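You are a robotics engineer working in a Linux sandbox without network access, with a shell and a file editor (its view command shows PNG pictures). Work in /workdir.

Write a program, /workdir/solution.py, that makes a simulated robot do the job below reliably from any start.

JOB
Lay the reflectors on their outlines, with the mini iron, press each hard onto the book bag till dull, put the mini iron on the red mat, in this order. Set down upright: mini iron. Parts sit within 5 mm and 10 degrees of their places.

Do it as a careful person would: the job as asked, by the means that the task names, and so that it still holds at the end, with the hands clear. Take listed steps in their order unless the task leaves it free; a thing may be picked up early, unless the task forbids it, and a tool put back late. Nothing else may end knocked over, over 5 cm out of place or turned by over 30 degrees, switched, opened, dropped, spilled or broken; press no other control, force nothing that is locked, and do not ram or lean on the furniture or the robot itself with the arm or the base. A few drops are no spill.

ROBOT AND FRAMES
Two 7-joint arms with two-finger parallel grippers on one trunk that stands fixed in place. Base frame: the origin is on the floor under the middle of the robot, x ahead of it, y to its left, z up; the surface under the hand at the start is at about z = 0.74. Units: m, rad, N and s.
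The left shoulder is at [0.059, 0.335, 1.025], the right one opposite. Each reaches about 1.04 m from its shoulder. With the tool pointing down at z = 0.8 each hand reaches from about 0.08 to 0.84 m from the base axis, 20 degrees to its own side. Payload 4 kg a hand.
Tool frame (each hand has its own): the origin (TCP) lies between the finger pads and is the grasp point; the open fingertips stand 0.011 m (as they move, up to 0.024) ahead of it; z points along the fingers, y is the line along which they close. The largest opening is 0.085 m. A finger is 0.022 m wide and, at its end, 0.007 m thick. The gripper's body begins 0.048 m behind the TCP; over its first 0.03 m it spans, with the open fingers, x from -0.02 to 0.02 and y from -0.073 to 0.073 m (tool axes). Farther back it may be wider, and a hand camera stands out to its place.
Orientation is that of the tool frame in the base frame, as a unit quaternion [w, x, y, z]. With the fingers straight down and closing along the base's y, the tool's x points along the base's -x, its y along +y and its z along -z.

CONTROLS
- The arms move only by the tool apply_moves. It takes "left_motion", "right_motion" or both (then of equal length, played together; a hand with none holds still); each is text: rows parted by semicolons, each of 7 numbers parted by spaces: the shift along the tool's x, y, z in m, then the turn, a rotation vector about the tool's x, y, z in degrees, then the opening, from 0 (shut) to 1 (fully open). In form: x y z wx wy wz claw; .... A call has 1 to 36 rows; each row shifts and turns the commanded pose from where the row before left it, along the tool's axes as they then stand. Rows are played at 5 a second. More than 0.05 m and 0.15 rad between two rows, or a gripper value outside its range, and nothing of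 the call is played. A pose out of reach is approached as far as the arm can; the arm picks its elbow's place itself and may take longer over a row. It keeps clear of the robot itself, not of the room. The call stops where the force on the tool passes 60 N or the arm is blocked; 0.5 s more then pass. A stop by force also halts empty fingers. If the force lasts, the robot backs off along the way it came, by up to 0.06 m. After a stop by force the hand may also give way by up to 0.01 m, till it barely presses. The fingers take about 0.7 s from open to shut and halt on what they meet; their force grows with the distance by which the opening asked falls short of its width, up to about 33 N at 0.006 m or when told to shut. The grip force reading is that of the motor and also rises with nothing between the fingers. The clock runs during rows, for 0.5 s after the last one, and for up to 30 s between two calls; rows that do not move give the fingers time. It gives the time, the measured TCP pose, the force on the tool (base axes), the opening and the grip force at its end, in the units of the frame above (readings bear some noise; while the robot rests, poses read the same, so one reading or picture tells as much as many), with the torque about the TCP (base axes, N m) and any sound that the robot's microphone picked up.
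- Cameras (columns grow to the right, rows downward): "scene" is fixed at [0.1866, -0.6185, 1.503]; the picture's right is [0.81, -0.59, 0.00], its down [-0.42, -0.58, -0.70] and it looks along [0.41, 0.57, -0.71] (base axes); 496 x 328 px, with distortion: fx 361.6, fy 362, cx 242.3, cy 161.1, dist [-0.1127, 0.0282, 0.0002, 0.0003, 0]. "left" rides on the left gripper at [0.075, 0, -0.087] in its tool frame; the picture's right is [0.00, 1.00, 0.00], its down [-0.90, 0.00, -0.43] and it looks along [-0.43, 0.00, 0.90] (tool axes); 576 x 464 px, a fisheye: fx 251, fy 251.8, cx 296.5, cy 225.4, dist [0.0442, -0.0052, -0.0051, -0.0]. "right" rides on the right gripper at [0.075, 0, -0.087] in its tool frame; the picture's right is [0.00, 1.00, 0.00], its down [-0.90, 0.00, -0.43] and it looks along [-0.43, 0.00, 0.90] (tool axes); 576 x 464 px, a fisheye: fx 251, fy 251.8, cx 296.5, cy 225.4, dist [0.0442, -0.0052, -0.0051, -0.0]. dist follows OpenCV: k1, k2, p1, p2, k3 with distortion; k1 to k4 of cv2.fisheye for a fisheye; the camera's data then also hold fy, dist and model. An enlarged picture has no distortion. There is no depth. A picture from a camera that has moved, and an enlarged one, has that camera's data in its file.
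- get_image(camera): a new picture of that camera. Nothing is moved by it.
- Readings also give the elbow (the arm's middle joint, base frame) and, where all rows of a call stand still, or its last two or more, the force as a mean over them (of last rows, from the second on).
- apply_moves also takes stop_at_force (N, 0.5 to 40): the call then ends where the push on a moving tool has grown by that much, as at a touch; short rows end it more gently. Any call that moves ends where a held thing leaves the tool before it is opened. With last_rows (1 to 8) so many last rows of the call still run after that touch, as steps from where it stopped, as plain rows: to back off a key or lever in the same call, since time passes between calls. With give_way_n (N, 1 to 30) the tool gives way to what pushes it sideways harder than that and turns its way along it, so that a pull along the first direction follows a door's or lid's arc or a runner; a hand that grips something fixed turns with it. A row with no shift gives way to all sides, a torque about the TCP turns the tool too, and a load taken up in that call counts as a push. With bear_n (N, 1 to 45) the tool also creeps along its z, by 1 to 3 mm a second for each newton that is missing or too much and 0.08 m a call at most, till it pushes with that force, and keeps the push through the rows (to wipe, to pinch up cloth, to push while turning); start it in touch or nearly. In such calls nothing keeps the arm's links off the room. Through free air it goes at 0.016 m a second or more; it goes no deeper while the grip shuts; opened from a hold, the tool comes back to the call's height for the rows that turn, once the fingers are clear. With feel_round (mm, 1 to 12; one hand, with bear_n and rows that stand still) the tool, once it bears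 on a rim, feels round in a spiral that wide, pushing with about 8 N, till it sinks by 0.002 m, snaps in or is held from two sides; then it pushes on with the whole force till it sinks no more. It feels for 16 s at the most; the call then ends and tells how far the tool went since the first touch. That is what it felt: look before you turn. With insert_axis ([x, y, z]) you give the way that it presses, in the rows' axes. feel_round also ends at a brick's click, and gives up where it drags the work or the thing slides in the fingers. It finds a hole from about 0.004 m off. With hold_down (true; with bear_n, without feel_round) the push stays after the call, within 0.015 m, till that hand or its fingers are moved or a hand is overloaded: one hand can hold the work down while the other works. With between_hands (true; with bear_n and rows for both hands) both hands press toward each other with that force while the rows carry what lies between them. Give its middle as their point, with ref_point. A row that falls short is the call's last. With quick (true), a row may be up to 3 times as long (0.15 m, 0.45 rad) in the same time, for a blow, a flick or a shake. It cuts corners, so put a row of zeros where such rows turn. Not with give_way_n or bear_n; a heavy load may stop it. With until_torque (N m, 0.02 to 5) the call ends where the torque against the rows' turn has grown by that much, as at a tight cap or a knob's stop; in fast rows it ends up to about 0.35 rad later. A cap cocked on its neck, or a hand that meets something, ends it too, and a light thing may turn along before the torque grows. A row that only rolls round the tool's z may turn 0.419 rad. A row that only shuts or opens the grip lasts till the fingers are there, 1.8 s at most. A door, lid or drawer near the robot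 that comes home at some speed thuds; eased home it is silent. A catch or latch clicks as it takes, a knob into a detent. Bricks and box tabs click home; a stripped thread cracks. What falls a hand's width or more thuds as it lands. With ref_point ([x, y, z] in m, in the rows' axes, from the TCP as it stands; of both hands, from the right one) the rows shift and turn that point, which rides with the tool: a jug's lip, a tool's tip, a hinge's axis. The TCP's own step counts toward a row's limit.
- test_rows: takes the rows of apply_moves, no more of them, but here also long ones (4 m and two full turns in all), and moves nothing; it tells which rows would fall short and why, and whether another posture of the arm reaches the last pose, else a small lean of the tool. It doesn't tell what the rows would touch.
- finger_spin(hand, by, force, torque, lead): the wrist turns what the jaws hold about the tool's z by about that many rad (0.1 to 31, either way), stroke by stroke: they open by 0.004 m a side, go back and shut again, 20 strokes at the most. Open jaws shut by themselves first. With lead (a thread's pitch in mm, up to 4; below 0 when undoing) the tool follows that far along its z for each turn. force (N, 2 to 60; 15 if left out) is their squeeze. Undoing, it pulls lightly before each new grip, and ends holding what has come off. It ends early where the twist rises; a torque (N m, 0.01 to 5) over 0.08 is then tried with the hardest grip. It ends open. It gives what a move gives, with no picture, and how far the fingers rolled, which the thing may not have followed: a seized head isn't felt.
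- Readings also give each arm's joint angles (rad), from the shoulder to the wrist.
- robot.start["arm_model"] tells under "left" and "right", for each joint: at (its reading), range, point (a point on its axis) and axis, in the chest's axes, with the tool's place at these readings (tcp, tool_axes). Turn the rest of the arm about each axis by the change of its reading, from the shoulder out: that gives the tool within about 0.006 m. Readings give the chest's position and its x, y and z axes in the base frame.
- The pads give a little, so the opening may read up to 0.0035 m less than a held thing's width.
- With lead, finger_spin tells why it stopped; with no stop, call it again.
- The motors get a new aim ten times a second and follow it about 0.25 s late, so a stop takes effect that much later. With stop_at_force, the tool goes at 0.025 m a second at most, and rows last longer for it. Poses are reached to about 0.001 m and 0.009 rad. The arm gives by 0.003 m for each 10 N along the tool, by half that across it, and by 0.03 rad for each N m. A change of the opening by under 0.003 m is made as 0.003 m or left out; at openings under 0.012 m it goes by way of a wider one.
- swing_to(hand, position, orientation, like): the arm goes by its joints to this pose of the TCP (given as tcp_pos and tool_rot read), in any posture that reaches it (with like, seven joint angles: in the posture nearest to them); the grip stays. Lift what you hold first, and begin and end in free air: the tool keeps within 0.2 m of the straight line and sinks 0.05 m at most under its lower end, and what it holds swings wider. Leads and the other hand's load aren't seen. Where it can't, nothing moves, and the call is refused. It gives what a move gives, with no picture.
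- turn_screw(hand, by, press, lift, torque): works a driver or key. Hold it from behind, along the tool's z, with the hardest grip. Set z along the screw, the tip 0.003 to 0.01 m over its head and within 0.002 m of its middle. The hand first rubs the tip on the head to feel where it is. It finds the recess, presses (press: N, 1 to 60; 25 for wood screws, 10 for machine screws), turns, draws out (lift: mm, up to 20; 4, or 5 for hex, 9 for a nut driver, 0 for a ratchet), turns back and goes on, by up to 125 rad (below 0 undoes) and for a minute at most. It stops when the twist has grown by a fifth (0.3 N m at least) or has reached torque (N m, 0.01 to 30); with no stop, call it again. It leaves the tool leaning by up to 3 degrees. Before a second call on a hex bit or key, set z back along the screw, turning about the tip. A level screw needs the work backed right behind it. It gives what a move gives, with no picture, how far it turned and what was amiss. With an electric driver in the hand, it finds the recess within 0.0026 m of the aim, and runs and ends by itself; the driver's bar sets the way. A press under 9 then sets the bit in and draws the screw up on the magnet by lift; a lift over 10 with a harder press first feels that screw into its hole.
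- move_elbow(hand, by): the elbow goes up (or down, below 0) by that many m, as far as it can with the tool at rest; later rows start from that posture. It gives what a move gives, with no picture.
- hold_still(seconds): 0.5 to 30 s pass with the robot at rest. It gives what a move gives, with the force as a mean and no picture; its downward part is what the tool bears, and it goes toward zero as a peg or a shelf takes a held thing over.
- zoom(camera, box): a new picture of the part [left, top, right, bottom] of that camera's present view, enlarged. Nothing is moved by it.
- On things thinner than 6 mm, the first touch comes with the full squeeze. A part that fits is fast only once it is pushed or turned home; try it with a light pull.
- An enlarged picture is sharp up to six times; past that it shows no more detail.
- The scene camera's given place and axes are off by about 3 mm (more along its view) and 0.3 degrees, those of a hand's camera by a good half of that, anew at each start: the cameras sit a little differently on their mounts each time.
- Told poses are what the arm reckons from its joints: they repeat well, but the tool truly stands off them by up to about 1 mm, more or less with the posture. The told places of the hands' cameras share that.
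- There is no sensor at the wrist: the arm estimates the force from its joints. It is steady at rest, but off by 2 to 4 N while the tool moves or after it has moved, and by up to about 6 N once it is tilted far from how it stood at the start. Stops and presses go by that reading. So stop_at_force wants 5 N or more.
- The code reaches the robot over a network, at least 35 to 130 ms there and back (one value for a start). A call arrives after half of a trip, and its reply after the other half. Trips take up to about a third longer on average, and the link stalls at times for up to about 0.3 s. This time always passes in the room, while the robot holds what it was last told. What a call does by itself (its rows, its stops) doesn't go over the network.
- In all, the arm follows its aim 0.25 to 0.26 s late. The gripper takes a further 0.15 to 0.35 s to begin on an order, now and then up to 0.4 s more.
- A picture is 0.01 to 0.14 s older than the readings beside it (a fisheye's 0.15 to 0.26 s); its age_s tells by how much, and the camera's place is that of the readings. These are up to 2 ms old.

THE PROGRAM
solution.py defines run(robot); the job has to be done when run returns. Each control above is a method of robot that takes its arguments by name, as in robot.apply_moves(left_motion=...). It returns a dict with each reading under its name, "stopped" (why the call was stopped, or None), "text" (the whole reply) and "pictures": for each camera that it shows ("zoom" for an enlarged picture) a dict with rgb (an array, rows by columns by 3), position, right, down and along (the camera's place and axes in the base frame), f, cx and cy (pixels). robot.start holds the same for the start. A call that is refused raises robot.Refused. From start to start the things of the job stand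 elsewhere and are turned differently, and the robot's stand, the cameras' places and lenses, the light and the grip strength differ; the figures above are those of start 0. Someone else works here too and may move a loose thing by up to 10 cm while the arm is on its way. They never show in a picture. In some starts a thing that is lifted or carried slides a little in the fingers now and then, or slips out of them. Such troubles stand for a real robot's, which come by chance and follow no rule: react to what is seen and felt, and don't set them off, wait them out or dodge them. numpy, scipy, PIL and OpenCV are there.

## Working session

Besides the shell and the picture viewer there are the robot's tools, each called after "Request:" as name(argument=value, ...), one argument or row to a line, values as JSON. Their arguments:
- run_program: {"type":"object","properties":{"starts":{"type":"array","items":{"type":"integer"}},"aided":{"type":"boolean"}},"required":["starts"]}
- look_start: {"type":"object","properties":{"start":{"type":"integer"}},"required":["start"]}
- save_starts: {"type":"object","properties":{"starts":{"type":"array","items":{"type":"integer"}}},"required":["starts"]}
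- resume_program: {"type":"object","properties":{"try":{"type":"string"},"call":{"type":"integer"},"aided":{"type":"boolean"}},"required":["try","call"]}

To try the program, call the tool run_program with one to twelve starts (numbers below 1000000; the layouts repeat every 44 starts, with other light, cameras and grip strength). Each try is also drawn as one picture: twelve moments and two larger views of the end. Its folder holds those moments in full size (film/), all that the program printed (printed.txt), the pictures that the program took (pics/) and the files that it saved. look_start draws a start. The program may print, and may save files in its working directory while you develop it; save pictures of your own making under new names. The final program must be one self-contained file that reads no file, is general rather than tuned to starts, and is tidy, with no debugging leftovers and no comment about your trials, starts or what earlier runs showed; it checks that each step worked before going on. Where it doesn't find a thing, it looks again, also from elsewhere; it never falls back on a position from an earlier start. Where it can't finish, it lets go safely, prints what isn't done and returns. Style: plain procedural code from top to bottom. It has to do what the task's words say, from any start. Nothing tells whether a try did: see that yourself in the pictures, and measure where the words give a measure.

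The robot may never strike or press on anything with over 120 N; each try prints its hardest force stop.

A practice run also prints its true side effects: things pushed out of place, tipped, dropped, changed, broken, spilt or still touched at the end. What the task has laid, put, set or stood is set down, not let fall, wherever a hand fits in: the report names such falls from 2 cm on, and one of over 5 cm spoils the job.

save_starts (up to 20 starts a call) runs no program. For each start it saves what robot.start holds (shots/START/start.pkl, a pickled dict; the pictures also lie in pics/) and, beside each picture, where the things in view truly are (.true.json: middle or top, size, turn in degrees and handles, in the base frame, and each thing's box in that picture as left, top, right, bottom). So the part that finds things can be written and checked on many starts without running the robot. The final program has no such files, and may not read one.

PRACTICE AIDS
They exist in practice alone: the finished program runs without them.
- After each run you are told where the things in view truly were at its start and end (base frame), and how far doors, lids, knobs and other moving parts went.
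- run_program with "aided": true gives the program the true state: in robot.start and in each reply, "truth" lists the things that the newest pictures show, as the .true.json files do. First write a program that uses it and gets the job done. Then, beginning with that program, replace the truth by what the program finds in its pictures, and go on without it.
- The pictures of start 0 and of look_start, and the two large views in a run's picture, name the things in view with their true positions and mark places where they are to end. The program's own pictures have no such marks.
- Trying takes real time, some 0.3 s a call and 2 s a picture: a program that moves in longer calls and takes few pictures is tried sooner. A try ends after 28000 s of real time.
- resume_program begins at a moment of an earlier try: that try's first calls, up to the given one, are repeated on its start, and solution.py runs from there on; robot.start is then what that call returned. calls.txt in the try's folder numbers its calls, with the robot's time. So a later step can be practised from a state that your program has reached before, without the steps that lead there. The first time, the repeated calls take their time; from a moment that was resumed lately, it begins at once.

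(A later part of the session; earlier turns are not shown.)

```bash
cd /workdir; cat dev/control.py
```

```text
# ---------------------------------------------------------------- moving

def axes(heading, lean):
    c, s, _ = unit(lean)
    x, z = c * unit(heading) + s * UP, s * unit(heading) - c * UP
    return np.column_stack([x, np.cross(z, x), z])


def pose(hand):
    w, x, y, z = now[hand + "_tool_rot"]
    return np.array(now[hand + "_tcp_pos"], float), Rotation.from_quat([x, y, z, w]).as_matrix()


def attitude(hand):
    x = pose(hand)[1][:, 0]
    return np.degrees(np.arctan2(x[1], x[0])), np.degrees(np.arcsin(x[2]))


def bearing(hand, point):
    way = point - SHOULDER[hand]
    return np.degrees(np.arctan2(way[1], way[0]))


def overreach(hand, tcp, heading, lean):
    wrist = tcp - 0.3095 * axes(heading, lean)[:, 2]
    return np.linalg.norm(wrist - SHOULDER[hand]) - 0.72


def reaches(hand, tcp, heading, lean):
    return overreach(hand, tcp, heading, lean) < -0.01 and abs(wrap(heading - bearing(hand, tcp))) < 135


def tcp_for(spot, heading, lean, width):
    """Where the TCP is when the fingertips stand level with a spot and have it between their pads."""
    x, _, z = axes(heading, lean).T
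    side = 1 if lean >= 0 else -1
    slope = max(np.tan(np.radians(abs(lean))), 0.01)
    lowest_edge = spot - side * min(0.011, 0.0015 / slope - 0.0015 * slope) * unit(heading)
    length = np.sqrt(0.05715 ** 2 - (width / 2 - 0.0049) ** 2) - 0.03204  # the fingers swing forward as they shut
    return lowest_edge - length * z + side * 0.011 * x


def play(robot, hand, rows, **options):
    """Play rows of shift, turn and opening. True if they ran to their end."""
    for first in range(0, len(rows), 36):
        text = ";".join(" ".join(f"{value:.6f}" for value in (*row[:6], min(row[6] / OPEN, 1)))
                        for row in rows[first:first + 36])
        now.update(robot.apply_moves(**{hand + "_motion": text}, **options))
        if now["stopped"]:
            return False
    return True


def still(openings):
    return [[0, 0, 0, 0, 0, 0, opening] for opening in openings]


def move(robot, hand, target, heading, lean, step=0.04):
    """Go straight to a pose and come to rest, drawing in where the line leaves the arm's reach."""
    start, frame = pose(hand)
    heading0, lean0 = attitude(hand)
    heading0 = bearing(hand, start) + wrap(heading0 - bearing(hand, start))
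    heading = bearing(hand, target) + wrap(heading - bearing(hand, target))
    count = int(np.linalg.norm(target - start) / step + np.hypot(heading - heading0, lean - lean0) / 7) + 1
    rows, point = [], start
    for share in np.arange(1, count + 1) / count:
        way = heading0 + share * (heading - heading0), lean0 + share * (lean - lean0)
        aim = start + share * (target - start)
        aim -= max(overreach(hand, aim, *way), 0) * unit(bearing(hand, aim))
        turn = Rotation.from_matrix(frame.T @ axes(*way)).as_rotvec(degrees=True)
        rows.append([*(frame.T @ (aim - point)), *turn, grip[hand]])
        point, frame = aim, axes(*way)
    return play(robot, hand, rows + still([grip[hand]] * 2))


def shift(robot, hand, by, step=0.015, **options):
    count = int(np.linalg.norm(by) / step) + 1
    return play(robot, hand, [[*(pose(hand)[1].T @ by / count), 0, 0, 0, grip[hand]]] * count, **options)


def touch(robot, hand, height):
    """Go down to a light touch, expected with the TCP at this height. A touch well above that is tried twice."""
    for _ in range(2):
        if shift(robot, hand, (min(height - pose(hand)[0][2], 0) - 0.03) * UP, 0.004, stop_at_force=6):
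            return False
        if pose(hand)[0][2] < height + 0.008:
            break
    return True


def bear(robot, hand, force, way, openings):
    """Keep up a push while the fingers go through these openings."""
    grip[hand] = openings[-1]
    axis = pose(hand)[1].T @ way / np.linalg.norm(way)
    return play(robot, hand, still(openings), bear_n=force, insert_axis=axis.tolist())


def hop(robot, hand, target, heading, lean):
    """Take an empty hand to a pose, over everything on the board."""
    start = pose(hand)[0]
    if start[2] < CLEAR - 0.01:
        move(robot, hand, at_height(start, CLEAR), *attitude(hand))
    if target[2] < CLEAR - 0.01 and not move(robot, hand, at_height(target, CLEAR), heading, lean):
        return False
    return move(robot, hand, target, heading, lean)


def swing_to_rest(robot, hand):
    x, y, z, w = Rotation.from_matrix(axes(INWARD[hand], 0)).as_quat().tolist()
    try:
        now.update(robot.swing_to(hand=hand, position=REST[hand].tolist(), orientation=[w, x, y, z], like=POSTURE))
    except robot.Refused:
        hop(robot, hand, REST[hand], INWARD[hand], 0)


def rest(robot, hand):
    if np.linalg.norm(pose(hand)[0] - REST[hand]) > 0.03 and not hop(robot, hand, REST[hand], INWARD[hand], 0):
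        swing_to_rest(robot, hand)


def travel(robot, hand, target, heading, lean, opening=OPEN):
    """Clear the way and bring an empty hand to a pose; if the arm gets stuck, once more from its place of rest."""
    if OTHER[hand] not in held:
        rest(robot, OTHER[hand])
    grip[hand] = opening
    if hop(robot, hand, target, heading, lean):
        return True
    rest(robot, hand)
    swing_to_rest(robot, hand)
    return hop(robot, hand, target, heading, lean)


# ---------------------------------------------------------------- holding

def hold(hand, thing):
    """Note how a thing sits in a hand."""
    tcp, frame = pose(hand)
    held[hand].update(kind=thing["kind"], offset=frame.T @ (thing["at"] - tcp), turn=thing["angle"] - attitude(hand)[0])


def in_hand(hand):
    tcp, frame = pose(hand)
    return {"kind": held[hand]["kind"], "at": tcp + frame @ held[hand]["offset"],
            "angle": attitude(hand)[0] + held[hand]["turn"]}


def holding(hand):
    return hand in held and -0.0045 < now[hand + "_opening"] - held[hand]["width"] < 0.003


def check_hold(picture, hand):
    """Note where the held thing has slid to in the fingers, if the picture shows it."""
    last, fits = in_hand(hand), []
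    top, sinks = (BODY, (0, 0.015, 0.03)) if last["kind"] == "iron" else (0, (0, 0.006))
    for sunk in sinks:
        view = top_view(picture, last["at"] + (top - sunk) * UP, 0.1, 0.0004)
        for slid in (0, -0.007, 0.007):
            at = last["at"] + slid * unit(attitude(hand)[0])
            found = fit(view, without_lines(view), rim(last["kind"]), at, last["angle"], 0.006, 3)
            fits.append((found["match"] - 20 * sunk - 8 * abs(slid), found))
    found = max(fits, key=lambda pair: pair[0])[1]
    if found["match"] > 0.45:
        angle = last["angle"] if last["kind"] == "dot" else found["angle"]
        hold(hand, dict(last, at=found["at"] - top * UP, angle=angle))


def landing(hand, level):
    """The TCP's height once the hand has come down with its load on a surface."""
    return level + held[hand]["height"]


def carry(robot, hand, point, heading, clearance):
    """Bring the held thing over a point. True if it arrives there in the hand."""
    lean = held[hand]["lean"]
    tcp = at_height(point - axes(heading, lean) @ held[hand]["offset"], landing(hand, point[2]) + clearance)
    rise = tcp[2] - pose(hand)[0][2]
    if not holding(hand) or rise > 0.005 and not shift(robot, hand, rise * UP):
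        return False
    return move(robot, hand, tcp, heading, lean, 0.025) and holding(hand)


def release(robot, hand):
    """Open a hand and lift it clear. False if its load was gone before."""
    was_there = holding(hand)
    thing = held.pop(hand)
    gap, lift = (0.03, 0.07) if thing["kind"] == "iron" else (0.012, 0.03)
    grip[hand] = thing["width"] + gap
    play(robot, hand, still([thing["width"] + 0.003] * 3 + [grip[hand]] * 2))
    shift(robot, hand, lift * UP)
    return was_there


def let_go(robot, hand, level=TABLE):
    """Set down what a hand holds, by touch. True if that worked."""
    landed = holding(hand) and touch(robot, hand, landing(hand, level))
    return release(robot, hand) and landed


# ---------------------------------------------------------------- looking round

def learn_cameras(pictures):
    for name, picture in pictures.items():
        cameras[name] = dict(picture, gains=grey_gains(picture["rgb"]))
    for hand in REST:
        tcp, frame = pose(hand)
        cameras[hand].update({axis: frame.T @ pictures[hand][axis] for axis in ("right", "down", "along")},
                             position=frame.T @ (pictures[hand]["position"] - tcp))


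def look(robot, hand, centre, radius):
    """An enlarged picture round a point, from a hand's camera."""
    tcp, frame = pose(hand)
    camera, point = cameras[hand], frame.T @ (centre - tcp)
    half = np.clip(camera["f"] * np.arctan(radius / np.linalg.norm(point - camera["position"])), 60, 170)
    middle = np.clip(project(camera, point), half, np.array(camera["rgb"].shape[1::-1]) - half)
    picture = robot.zoom(camera=hand, box=[int(v) for v in (*(middle - half), *(middle + half))])["pictures"]["zoom"]
    return dict(picture, rgb=picture["rgb"] * camera["gains"])


def look_down(robot, spot):
    """A picture from 0.3 m over a spot, by the free hand that gets there most easily."""
    choices = []
    for hand in (hand for hand in REST if hand not in held):
        for lean in range(5, 36, 5):
            tcp = spot - axes(0, lean) @ [0.041, 0, 0.211]
            strain = lean + 1000 * max(overreach(hand, tcp, 0, lean), 0) + 40 * abs(spot[1] - SHOULDER[hand][1])
            choices.append((strain + 60 * apart(pose(hand)[0], tcp), hand, lean, tcp))
    _, hand, lean, tcp = min(choices, key=lambda choice: choice[0])
    travel(robot, hand, tcp, 0, lean)
    return look(robot, hand, spot, 0.19)


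def in_view(spot):
    """True if a hand can look down on this spot."""
    return 0.3 < spot[0] < 0.85 and abs(spot[1]) < 0.7


def spots_round(hint):
    """The hint, then places to look at all over the table, those beside it first."""
    grid = [hint + [x, y, 0] for x in (0, -0.25, 0.15) for y in (0.3, -0.3, 0, 0.6, -0.6) if x or y]
    grid.sort(key=lambda spot: round(abs(spot[1] - hint[1]) + 3 * abs(spot[0] - hint[0]), 3))
    return [hint, *filter(in_view, grid)]


def glimpse(robot, colour, z):
    """Where the scene camera sees a patch of a colour; if it sees none, the table straight ahead."""
    picture = robot.get_image(camera="scene")["pictures"]["scene"]
    picture = dict(picture, rgb=picture["rgb"] * cameras["scene"]["gains"])
    ahead = np.array([0.6, 0.0, z])
    patch = blob(top_view(picture, ahead, 0.6, 0.004), colour, 0.004)
    return patch["at"] if patch and abs(patch["at"][0] - ahead[0]) < 0.2 else ahead


def seek(robot, finder, colour, hint):
    """Look round until the finder has found its thing from right above it. A patch of its colour leads the way."""
    for spot in spots_round(hint):
        for _ in range(3):
            picture = look_down(robot, spot)
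            found = finder(picture, spot)
            if found and apart(found["at"], spot) <= 0.035:
                return found
            lead = found or blob(top_view(picture, spot, 0.25, 0.002), colour, 0.001)
            if not lead or not in_view(lead["at"]) or apart(lead["at"], spot) < 0.02:
                break
            spot = at_height(lead["at"], spot[2])
    return None


def note_spare(picture, spot):
    seen = [dict(part, clutter=clutter(picture, part)) for part in find_reflectors(picture, KINDS, spot, 0.19)]
    spare[:] = seen + [part for part in spare if abs(part["at"] - spot)[:2].max() > 0.14
                       and all(apart(part["at"], other["at"]) > 0.02 for other in seen)]


def read_bag(picture, spot):
    """Follow the bag and, if the picture is taken from right above it, judge every outline."""
    if not follow_bag(picture, bag_view(picture, spot, 0.19)):
        return None
    if apart(bag["at"], spot) <= 0.035:
        for outline in bag["outlines"]:
            judge(picture, outline)
        note_spare(picture, spot)
    return bag


def check_bag(robot):
    bag["lost"] = not seek(robot, read_bag, "blue", bag["at"])


def sure_of_bag(picture, view, outline):
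    """Follow the bag from close to an outline. Failing that, a look from above must have confirmed its place."""
    if follow_bag(picture, view):
        return True
    doubted, outline["doubted"] = outline.get("doubted"), bag["at"]
    return doubted is not None and apart(doubted, bag["at"]) < 0.008


def outlines_that_are(state):
    return [outline for outline in bag["outlines"] if outline["state"] == state]


def to_fill():
    return [outline for outline in outlines_that_are("open") if outline["tries"] < MOST_TRIES and not bag["lost"]]


def to_press():
    return [outline for outline in outlines_that_are("laid") if outline["presses"] < 4 and not bag["lost"]]


def search(robot, hint=None):
    """Check the bag, then look round until a loose reflector is known for every open outline."""
    check_bag(robot)
    spots = spots_round(bag["at"])[1:]
    if hint is not None and abs(hint - bag["at"])[:2].max() > 0.14:
        spots.insert(0, at_height(hint, bag["at"][2]))
    for spot in spots:
        if any(sum(o["kind"] == kind for o in to_fill()) > sum(p["kind"] == kind for p in spare) for kind in KINDS):
            note_spare(look_down(robot, spot), spot)


def find_bag(robot):
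    """Learn the bag's outlines; again from elsewhere if there are more reflectors than outlines."""
    hint = glimpse(robot, "blue", TABLE + 0.025)
    for side in (0, 120, 240):
        if not seek(robot, learn_bag, "blue", hint):
            break
        search(robot)
        if len(spare) <= len(bag["outlines"]):
            break
        hint = bag["at"] + 0.025 * unit(side)
    return bool(bag)


# ---------------------------------------------------------------- laying the reflectors

def pinch_at(thing, pinch):
    """The middle and the heading of a pinch on a reflector."""
    return thing["at"] + pinch[1] * unit(thing["angle"]), thing["angle"] + pinch[0]


def grip_pose(thing, pinch, lean):
    middle, heading = pinch_at(thing, pinch)
    return tcp_for(middle, heading, lean, pinch[2]), heading


def other_reflectors(part=None):
    filled = [place_of(outline) for outline in bag["outlines"] if outline["state"] != "open"]
    return filled + [other for other in spare if other is not part]


def under_fingers(thing, pinch, points):
    """How many of these points lie where the fingers come down and shut."""
    middle, heading = pinch_at(thing, pinch)
    x, y = abs(turned(points - middle[:2], -heading)).T
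    return ((x < 0.008) & (y > pinch[2] / 2) & (y < min(pinch[2] + 0.014, OPEN) / 2 + 0.007)).sum()


def grip_cost(hand, thing, pinch, lean, others):
    tcp, heading = grip_pose(thing, pinch, lean)
    if not reaches(hand, tcp, heading, lean):
        return np.inf
    return HARD * (under_fingers(thing, pinch, others) > 0) + abs(wrap(heading - bearing(hand, tcp))) / 30


def failed_like(hand, middle, heading):
    """How often a grip along this line has failed here; with this very hand and heading it counts twice."""
< truncated lines 369-405 >
...ndex(pair[0]["kind"]), apart(pair[0]["at"], bag["at"])))
    return easiest_job(astray) or easiest_job(in_turn)


def find_again(picture, part):
    """A reflector close to where it was. One that lies aslant fits badly from near, so its colour has to do."""
    parts = find_reflectors(picture, [part["kind"]], part["at"], 0.07)
    found = min(parts, key=lambda other: np.linalg.norm(other["at"] - part["at"]), default=None)
    if found is None or np.linalg.norm(found["at"] - part["at"]) > 0.025:
        return part if coloured(face_colours(picture, part), "grey").mean() > 0.6 else None
    turn = wrap(found["angle"] - part["angle"], PERIOD[part["kind"]])
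    return dict(found, angle=part["angle"] + turn) if abs(turn) < 20 else None


def pick_up(robot, hand, part, lean, pinch):
    width = pinch[2]
    tcp, heading = grip_pose(part, pinch, lean)
    if not travel(robot, hand, tcp + 0.03 * UP - 0.01 * unit(heading), heading, lean, width + 0.014):
        return False
    found = find_again(look(robot, hand, part["at"], 0.06), part)
    if found is None:
        return False
    tcp, heading = grip_pose(found, pinch, lean)
    if not (move(robot, hand, tcp + 0.012 * UP, heading, lean) and touch(robot, hand, tcp[2])):
        return False
    openings = width + np.array([14, 14, 10, 10, 6, 6, 2, 2, -2, -7, -7]) / 1000
    for first in (0, 8, 9):  # a finger that nudges the reflector can end the call early
        if bear(robot, hand, 8, -UP, openings[first:]):
            break
    held[hand] = {"lean": lean, "width": width, "height": tcp[2] - found["at"][2]}
    hold(hand, found)
    rise = landing(hand, bag["at"][2]) + LOW + 0.004 - pose(hand)[0][2]
    return holding(hand) and shift(robot, hand, rise * UP, 0.005) and holding(hand)


def clear_corner(start, end):
    """Of the two ways between two points that run along and across the bag, the corner of the freer one."""
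    def crowding(corner):
        path = np.vstack([np.linspace(start, corner, 15), np.linspace(corner, end, 15)])
        return sum(max(depth_on(other, path).max() + 0.025, 0) for other in other_reflectors())

    leg = unit(bag["angle"]) * ((end - start) @ unit(bag["angle"]))
    return min((start + leg, end - leg), key=crowding)


def bring(robot, hand, outline, turn):
    """Carry the held reflector low, past the others, and line it up over its outline. Back if the bag has gone."""
    place, first_heading = place_of(outline), attitude(hand)[0]
    start, heading = at_height(in_hand(hand)["at"], place["at"][2]), place["angle"] + turn
    short = place["at"] - 0.025 * unit(heading)
    corner = clear_corner(start, short)
    if not (carry(robot, hand, corner, heading, LOW) and carry(robot, hand, short, heading, LOW)):
        return False
    picture = look(robot, hand, place["at"], 0.13)
    check_hold(picture, hand)
    if not sure_of_bag(picture, bag_view(picture, place["at"], 0.15, in_hand(hand)), outline):
        carry(robot, hand, corner, heading, LOW)
        carry(robot, hand, start, first_heading, LOW)
        return False
    place = place_of(outline)
    heading += wrap(place["angle"] - heading - held[hand]["turn"], PERIOD[place["kind"]])
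    return carry(robot, hand, place["at"], heading, LOW)


def put_on_bag(robot, hand):
    """Set the held reflector down. False if it was gone before.

    Pushed against the bag, the fingertips can snap shut over a reflector that they hold by the very tips.
    So they feel the bag once, and from then on stop just short of it.
    """
    if "felt" in bag:
        shift(robot, hand, (landing(hand, bag["felt"]) + 0.002 - pose(hand)[0][2]) * UP, 0.005)
    elif touch(robot, hand, landing(hand, bag["at"][2])):
        level = pose(hand)[0][2] - held[hand]["height"]
        if level < bag["at"][2] + 0.004:
            bag["felt"] = level
    return release(robot, hand)


def lay(robot, part, outline, plan):
    hand, lean, pinch, turn = plan
    outline["tries"] += 1
    spare[:] = [other for other in spare if other is not part]
    arrived = pick_up(robot, hand, part, lean, pinch) and bring(robot, hand, outline, turn)
    if hand in held and not arrived:
        let_go(robot, hand)
    if arrived and put_on_bag(robot, hand):
        heading = attitude(hand)[0]
        grip[hand] = OPEN
        move(robot, hand, at_height(pose(hand)[0] - 0.045 * unit(heading), CLEAR), heading, lean)
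        picture = look(robot, hand, place_of(outline)["at"], 0.1)
        if follow_bag(picture, bag_view(picture, place_of(outline)["at"], 0.15)):
            judge(picture, outline)
    if outline["state"] == "open":
        failures.append((hand, *pinch_at(part, pinch)))
        search(robot, pose(hand)[0])


def lay_reflectors(robot):
    """Fill the open outlines, until a look at the whole bag shows none that can still be filled."""
    while True:
        if not next_job():
            search(robot)
        job = next_job()
        if not job:
            break
        lay(robot, *job)
    for outline in to_fill():
        outline["tries"] = MOST_TRIES


# ---------------------------------------------------------------- the iron

def iron_tcp(sole, heading, lean):
    """The fingers flank the handle and stand on the iron's body, well behind its slider."""
    return tcp_for(sole + BODY * UP + 0.004 * unit(heading), heading, lean, HANDLE_WIDTH)


def iron_turns(hand, outline, lean, turn):
    """The angles to an outline at which the sole covers its reflector, each with a cost for what else it covers."""
    place, found = place_of(outline), []
    others = np.vstack([face_points(place_of(o))[::5] for o in bag["outlines"] if o is not outline] + [np.zeros(2)])
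    for way in range(0, 360, 15):
        angle = place["angle"] + way
        sole = place["at"] - AHEAD * unit(angle)
        covers = depth_in("iron", turned(SHAPES[place["kind"]], -way) + [AHEAD, 0]).min() > 0.003
        if covers and reaches(hand, iron_tcp(sole, angle - turn, lean), angle - turn, lean):
            shared = (depth_on({"kind": "iron", "at": sole, "angle": angle}, others) > -0.003).sum()
            found.append((way, 5 * shared + abs(wrap(angle - turn - bearing(hand, sole)))))
    return found


def plan_iron():
    """The hand, its lean and its turn on the handle with which it reaches the iron and the most reflectors."""
    hand, plans = "right" if mat["at"][1] < bag["at"][1] else "left", []
    for lean in range(15, 36, 5):
        for turn in (0, 180):
            heading = iron["angle"] - turn
            if reaches(hand, iron_tcp(iron["at"], heading, lean), heading, lean):
                missed = sum(not iron_turns(hand, outline, lean, turn) for outline in outlines_that_are("laid"))
                plans.append((100 * missed + lean + turn / 6, hand, lean, turn))
    return min(plans)[1:] if plans else None


def grip_handle(robot, hand, height):
    """Bring the fingertips down on the body of the standing iron, and shut them on its handle."""
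    grip[hand] = 0.042
    play(robot, hand, still([grip[hand]] * 2))
    touch(robot, hand, height)
    grip[hand] = HANDLE_WIDTH - 0.007
    play(robot, hand, still([grip[hand]] * 4))


def grasp_iron(robot):
    found = seek(robot, find_iron, "teal", iron["at"])
    iron.update(found or {})
    plan = found and plan_iron()
    if not plan:
        return
    hand, lean, turn = plan
    heading = iron["angle"] - turn
    if not travel(robot, hand, iron_tcp(iron["at"], heading, lean) + 0.07 * UP, heading, lean, 0.06):
        return
    found = find_iron(look(robot, hand, iron["at"] + BODY * UP, 0.09), iron["at"])
    if not found or apart(found["at"], iron["at"]) > 0.02 or abs(wrap(found["angle"] - iron["angle"])) > 20:
        return
    heading = found["angle"] - turn
    tcp = iron_tcp(found["at"], heading, lean)
    if move(robot, hand, tcp + 0.06 * UP, heading, lean) and shift(robot, hand, -0.045 * UP, 0.005, stop_at_force=10):
        grip_handle(robot, hand, tcp[2])
        held[hand] = {"lean": lean, "width": HANDLE_WIDTH, "height": tcp[2] - found["at"][2]}
        sole = pose(hand)[0][2] - held[hand]["height"]
        hold(hand, dict(found, kind="iron", at=at_height(found["at"], sole)))
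        if holding(hand):
            mat.setdefault("top", sole)  # felt, and so truer than what the pictures give
            shift(robot, hand, CARRY * UP)


def take_iron(robot):
    """The hand that holds the iron, taking it up first if none does. None if that fails."""
    for _ in range(4):
        for hand in [hand for hand in held if not holding(hand)]:
            iron["at"] = at_height(in_hand(hand)["at"], mat["at"][2])
            let_go(robot, hand)
        if held:
            break
        grasp_iron(robot)
    return next((hand for hand in held if holding(hand)), None)


def carry_iron(robot, hand, sole, angle):
    """Carry the iron at one height over what lies under it. The step between mat and bag is taken beside the mat."""
    levels = [(mat if apart(point, mat["at"]) < 0.06 else bag)["top"] for point in (in_hand(hand)["at"], sole)]
    beside = mat["at"] + 0.08 * (bag["at"] - mat["at"]) / apart(bag["at"], mat["at"]) - MIDDLE * unit(angle)
    stops = [at_height(beside, level) for level in levels if levels[0] != levels[1]] + [at_height(sole, levels[1])]
    return all(carry(robot, hand, stop, angle - held[hand]["turn"], CARRY) for stop in stops)


def over_outline(robot, hand, outline, way):
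    place = place_of(outline)
    angle = place["angle"] + way
    return carry_iron(robot, hand, place["at"] - AHEAD * unit(angle), angle)


def press(robot, hand, outline, way):
    """Press one reflector, harder and longer if it has been pressed before. False if the work needs a new look."""
    if not over_outline(robot, hand, outline, way):
        return False
    picture = look(robot, hand, place_of(outline)["at"], 0.17)
    check_hold(picture, hand)
    if not sure_of_bag(picture, bag_view(picture, bag["at"], 0.19), outline):
        return False
    height = landing(hand, bag["at"][2] + THICK)
    if not (over_outline(robot, hand, outline, way) and touch(robot, hand, height) and holding(hand)):
        return False
    if pose(hand)[0][2] > height + 0.01:
        grip_handle(robot, hand, height)
    bag["top"] = pose(hand)[0][2] - held[hand]["height"]
    down = -UP - 0.2 * unit(bearing(hand, pose(hand)[0]))  # the arm gives outward under load, which would drag the iron
    for force in (44, 44) if outline["presses"] else (35,):
        bear(robot, hand, force, down, [grip[hand]] * 36)
    outline["presses"] += 1
    return shift(robot, hand, -0.045 * down) and over_outline(robot, hand, outline, way)


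def over_mat(robot, hand):
    easiest = bearing(hand, mat["at"]) + held[hand]["turn"]
    angle = easiest + wrap(mat["angle"] - easiest, 180)
    return carry_iron(robot, hand, mat["at"] - MIDDLE * unit(angle), angle)


def next_press(hand, todo):
    """Which of these outlines the held iron gets to most easily, and at what angle to it. None if it reaches none."""
    last, choices = in_hand(hand), []
    for index, outline in enumerate(todo):
        place = place_of(outline)
        for way, cost in iron_turns(hand, outline, held[hand]["lean"], held[hand]["turn"]):
            cost += 1000 * apart(place["at"], last["at"]) + abs(wrap(place["angle"] + way - last["angle"])) / 2
            choices.append((cost, index, way))
    return min(choices)[1:] if choices else None


def press_reflectors(robot):
    """Press what is laid and look at the result, until all is dull or a reflector has left its outline."""
    for _ in range(10):
        todo = to_press()
        hand = take_iron(robot) if todo and not to_fill() else None
        if hand is None:
            return
        rest(robot, OTHER[hand])
        while todo:
            choice = next_press(hand, todo)
            if not choice:
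                put_iron_back(robot)
                break
            index, way = choice
            if not press(robot, hand, todo.pop(index), way):
                break
        hand = take_iron(robot)
        if hand:
            over_mat(robot, hand)
        check_bag(robot)


def iron_on_mat(robot):
    iron_seen = seek(robot, find_iron, "teal", mat["at"])
    mat_seen = find_mat(look_down(robot, mat["at"]), mat["at"], mat["angle"]) or seek(robot, find_mat, "red", mat["at"])
    iron.update(iron_seen or {})
    mat.update(mat_seen or {})
    miss = apart(iron["at"] + MIDDLE * unit(iron["angle"]), mat["at"])
    return bool(iron_seen and mat_seen) and miss < 0.0045 and abs(wrap(iron["angle"] - mat["angle"], 180)) < 7


def put_iron_back(robot):
    if not held and iron_on_mat(robot):
        return True
    for _ in range(4):
        hand = take_iron(robot)
        if hand is None:
            break
        if over_mat(robot, hand):
            picture = look(robot, hand, mat["at"], 0.17)
            check_hold(picture, hand)
            mat.update(find_mat(picture, mat["at"], mat["angle"]) or {})
            if over_mat(robot, hand) and let_go(robot, hand, mat["top"]) and iron_on_mat(robot):
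                return True
    return False


# ---------------------------------------------------------------- the job

def do_job(robot):
    """Returns what is left undone."""
    for hand in ("right", "left"):
        swing_to_rest(robot, hand)
    if not find_bag(robot):
        return ["the bag's outlines were not found, so nothing is done"]
    undone = []
    for _ in range(4):
        lay_reflectors(robot)
        if not mat:
            mat.update(seek(robot, find_mat, "red", glimpse(robot, "red", TABLE + 0.014)) or {})
            iron.update(mat)
        if not mat:
            undone = ["the red mat was not found, so the iron was not used"]
            break
        press_reflectors(robot)
        undone = [] if put_iron_back(robot) else ["the iron is not known to stand in the middle of the red mat"]
        if not (bag["lost"] or to_fill() or to_press()):
            break
    undone += ["the bag was lost from sight"] if bag["lost"] else []
    undone += [f"a {o['kind']} is not in its outline" for o in outlines_that_are("open")]
    undone += [f"a {o['kind']} is pressed on off its outline" for o in outlines_that_are("dull") if o["bare"]]
    return undone + [f"a {o['kind']} is not pressed dull" for o in outlines_that_are("laid")]


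def run(robot):
    for state in (now, cameras, bag, spare, failures, iron, mat, held):
        state.clear()
    now.update(robot.start)
    grip.update(left=OPEN, right=OPEN)
    learn_cameras(robot.start["pictures"])
    try:
        undone = do_job(robot)
    except robot.Refused as refusal:
        undone = [f"the job was broken off when a call was refused ({refusal})"]
    for hand in list(held):
        let_go(robot, hand)
    for hand in REST:
        rest(robot, hand)
    print("Not done: " + "; ".join(undone) if undone else "All reflectors are pressed on, and the iron is on its mat.")
```

```bash
cd /workdir; sed -n 360,412p dev/control.py; echo ------; cat dev/exp2.py; echo -----; cat dev/inj1.py
```

```text
def grip_cost(hand, thing, pinch, lean, others):
    tcp, heading = grip_pose(thing, pinch, lean)
    if not reaches(hand, tcp, heading, lean):
        return np.inf
    return HARD * (under_fingers(thing, pinch, others) > 0) + abs(wrap(heading - bearing(hand, tcp))) / 30


def failed_like(hand, middle, heading):
    """How often a grip along this line has failed here; with this very hand and heading it counts twice."""
    return sum(2 if other == hand and abs(wrap(way - heading)) < 20 else 1
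               for other, at, way in failures if apart(at, middle) < 0.012 and abs(wrap(way - heading, 180)) < 20)


def plan_grip(part, outline):
    """The cost of the best grip, its hand, lean and pinch on the reflector, and its heading to the outline."""
    others = np.vstack([rim_points(other, 0.004) for other in other_reflectors(part)] + [np.zeros(2)])
    place, plans = place_of(outline), []
    for hand, pinch in product(REST, PINCHES[part["kind"]]):
        risk = pinch[3] + 2 * max(under_fingers(part, pinch, part["clutter"]) - 10, 0)
        risk += 40 * failed_like(hand, *pinch_at(part, pinch)) + 5 * apart(pose(hand)[0], part["at"])
        for lean in range(-20, 41, 5):
            cost = risk + abs(lean) + grip_cost(hand, part, pinch, lean, others)
            for spin in range(0, 360, max(PERIOD[part["kind"]], 30)) if cost < np.inf else ():
                end = grip_cost(hand, dict(place, angle=place["angle"] + spin), pinch, lean, others)
                plans.append((cost + end + abs(wrap(spin)) / 40, hand, lean, pinch, pinch[0] + spin))
    return min(plans, default=[np.inf])


def easiest_job(pairs):
    """The first of these reflectors that has a free grip for its outline, else the least hard one."""
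    best, least = None, np.inf
    for part, outline in pairs:
        cost, *plan = plan_grip(part, outline)
        if cost < HARD:
            return part, outline, plan
        if cost < least:
            best, least = (part, outline, plan), cost
    return best


def next_job():
    """A reflector, its outline and a grip: first those astray among the outlines, else by kind, far outlines first."""
    pairs = [(part, outline) for part in spare for outline in to_fill() if part["kind"] == outline["kind"]]
    pairs.sort(key=lambda pair: apart(pair[0]["at"], place_of(pair[1])["at"]))
    astray = [pair for pair in pairs if among_outlines(pair[0]["at"], 0.07)]
    in_turn = sorted(pairs[::-1], key=lambda pair: (KINDS.index(pair[0]["kind"]), apart(pair[0]["at"], bag["at"])))
    return easiest_job(astray) or easiest_job(in_turn)


def find_again(picture, part):
    """A reflector close to where it was. One that lies aslant fits badly from near, so its colour has to do."""
    parts = find_reflectors(picture, [part["kind"]], part["at"], 0.07)
    found = min(parts, key=lambda other: np.linalg.norm(other["at"] - part["at"]), default=None)
------

# ---- experiment: bars dropped along the rails, taken up by a random pinch
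def do_job(robot):
    for hand in ("right", "left"): swing_to_rest(robot, hand)
    find_bag(robot)
    rng = np.random.default_rng(int(robot.start['pictures']['scene']['rgb'].sum()))
    dots = [p for p in spare if p['kind'] == 'dot']; mid = (dots[0]['at'] + dots[1]['at']) / 2
    spot = at_height(mid + [0.04, 0, 0], bag['at'][2])
    for _ in range(4):
        pairs = [(p, o) for p in spare for o in to_fill() if p['kind'] == o['kind'] == 'dot']
        if pairs: lay(robot, *easiest_job(pairs))
    ALL = list(PINCHES['bar']); n = 0
    for o in [o for o in bag['outlines'] if o['kind'] == 'bar']:
        part = min((p for p in spare if p['kind'] == 'bar' and p['at'][0] > mid[0] + 0.12), key=lambda p: p['at'][1], default=None)
        fails = 0; fresh = True
        while part is not None and n < 40 and fails < 4:
            failures.clear(); n += 1
            mode = 'free' if fresh else ['across', 'ends'][rng.integers(2)]
            PINCHES['bar'] = {'free': ALL, 'across': ALL[:6], 'ends': ALL[6:]}[mode]
            cost, *plan = plan_grip(part, o); PINCHES['bar'] = ALL
            if not plan: break
            hand, lean, pinch, turn = plan
            ns = [int(under_fingers(part, ALL[j], part['clutter'])) for j in (0, 2, 4, 6)]
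            t = nearest_true('bar', part['at'])
            ok = pick_up(robot, hand, part, lean, pinch)
            spare[:] = [p for p in spare if p is not part]
            to = part['at']
            if ok:
                for _ in range(30):
                    to = at_height(mid + [rng.uniform(-0.028, 0.028), rng.uniform(-0.07, 0.08), 0], bag['at'][2])
                    if all(apart(to, np.array(q[0])) > 0.1 for q in LEFT): break
                h = attitude(hand)[0]; h += wrap(90 + rng.uniform(-6, 6) - in_hand(hand)['angle'], 180)
                if abs(wrap(h - bearing(hand, to))) > 130: h += 180
                ok = carry(robot, hand, to, h, LOW)
            if not fresh: log('EXP', mode, ok, 'true', t[0], round(wrap(t[1], 180)), t[2], 'dx', round(1000 * (t[0][0] - mid[0])), 'clutter', ns, 'pinch', pinch[:2])
            fresh = False; fails = 0 if ok else fails + 1
            if hand in held:
                w = held.pop(hand)['width']; grip[hand] = min(w + 0.012, OPEN)
                play(robot, hand, still([grip[hand]] * 3)); shift(robot, hand, 0.03 * UP)
            note_spare(look_down(robot, spot), spot)
            part = min((p for p in spare if p['kind'] == 'bar' and apart(p['at'], to) < 0.07), key=lambda p: apart(p['at'], to), default=None)
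            t = nearest_true('bar', to)
            if part is None: log('EXP lost after', mode, ok, t)
        if n >= 40: break
        LEFT.append(t)
        if len(LEFT) > 1: break
    return []
LEFT = []
-----

# ---- fault injection: reflectors dropped in the carry, or set down somewhere else
RNG = [None]; COUNT = {'drop': 0, 'moved': 0}
_play = play
def play(robot, hand, rows, **opt):
    stack = [f.name for f in traceback.extract_stack()]
    if hand in held and holding(hand) and 'carry' in stack and 'misplace' not in stack and held[hand]['kind'] != 'iron' and len(rows) > 4 and COUNT['drop'] < 4 and RNG[0].random() < 0.3:
        k = RNG[0].integers(0, len(rows) - 2); COUNT['drop'] += 1
        if k: _play(robot, hand, rows[:k])
        log('TROUBLE drop', brief(in_hand(hand)))
        _play(robot, hand, still([held[hand]['width'] + 0.008] * 4))
        _play(robot, hand, still([grip[hand]] * 3))
        return False
    return _play(robot, hand, rows, **opt)
_bring = bring
def misplace(robot, hand):
    t = in_hand(hand)
    for _ in range(100):
        to = t['at'] + RNG[0].uniform(0.04, 0.1) * unit(RNG[0].uniform(0, 360)); h = attitude(hand)[0] + RNG[0].uniform(-40, 40)
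        if all(apart(to, o['at']) > 0.075 for o in other_reflectors()) and to[0] < bag['at'][0] + 0.13 and abs(to[1] - bag['at'][1]) > 0.19 and reaches(hand, to + 0.02 * UP, h, held[hand]['lean']): break
    else: return False
    log('TROUBLE moved', t['kind'], to); COUNT['moved'] += 1
    carry(robot, hand, at_height(to, bag['at'][2]), h, LOW)
    return True
def bring(robot, hand, outline, turn):
    if COUNT['moved'] < 2 and RNG[0].random() < 0.3 and misplace(robot, hand): return False
    return _bring(robot, hand, outline, turn)
_run2 = run
def run(robot):
    RNG[0] = np.random.default_rng(int(robot.start['pictures']['scene']['rgb'].sum()))
    _run2(robot)
```

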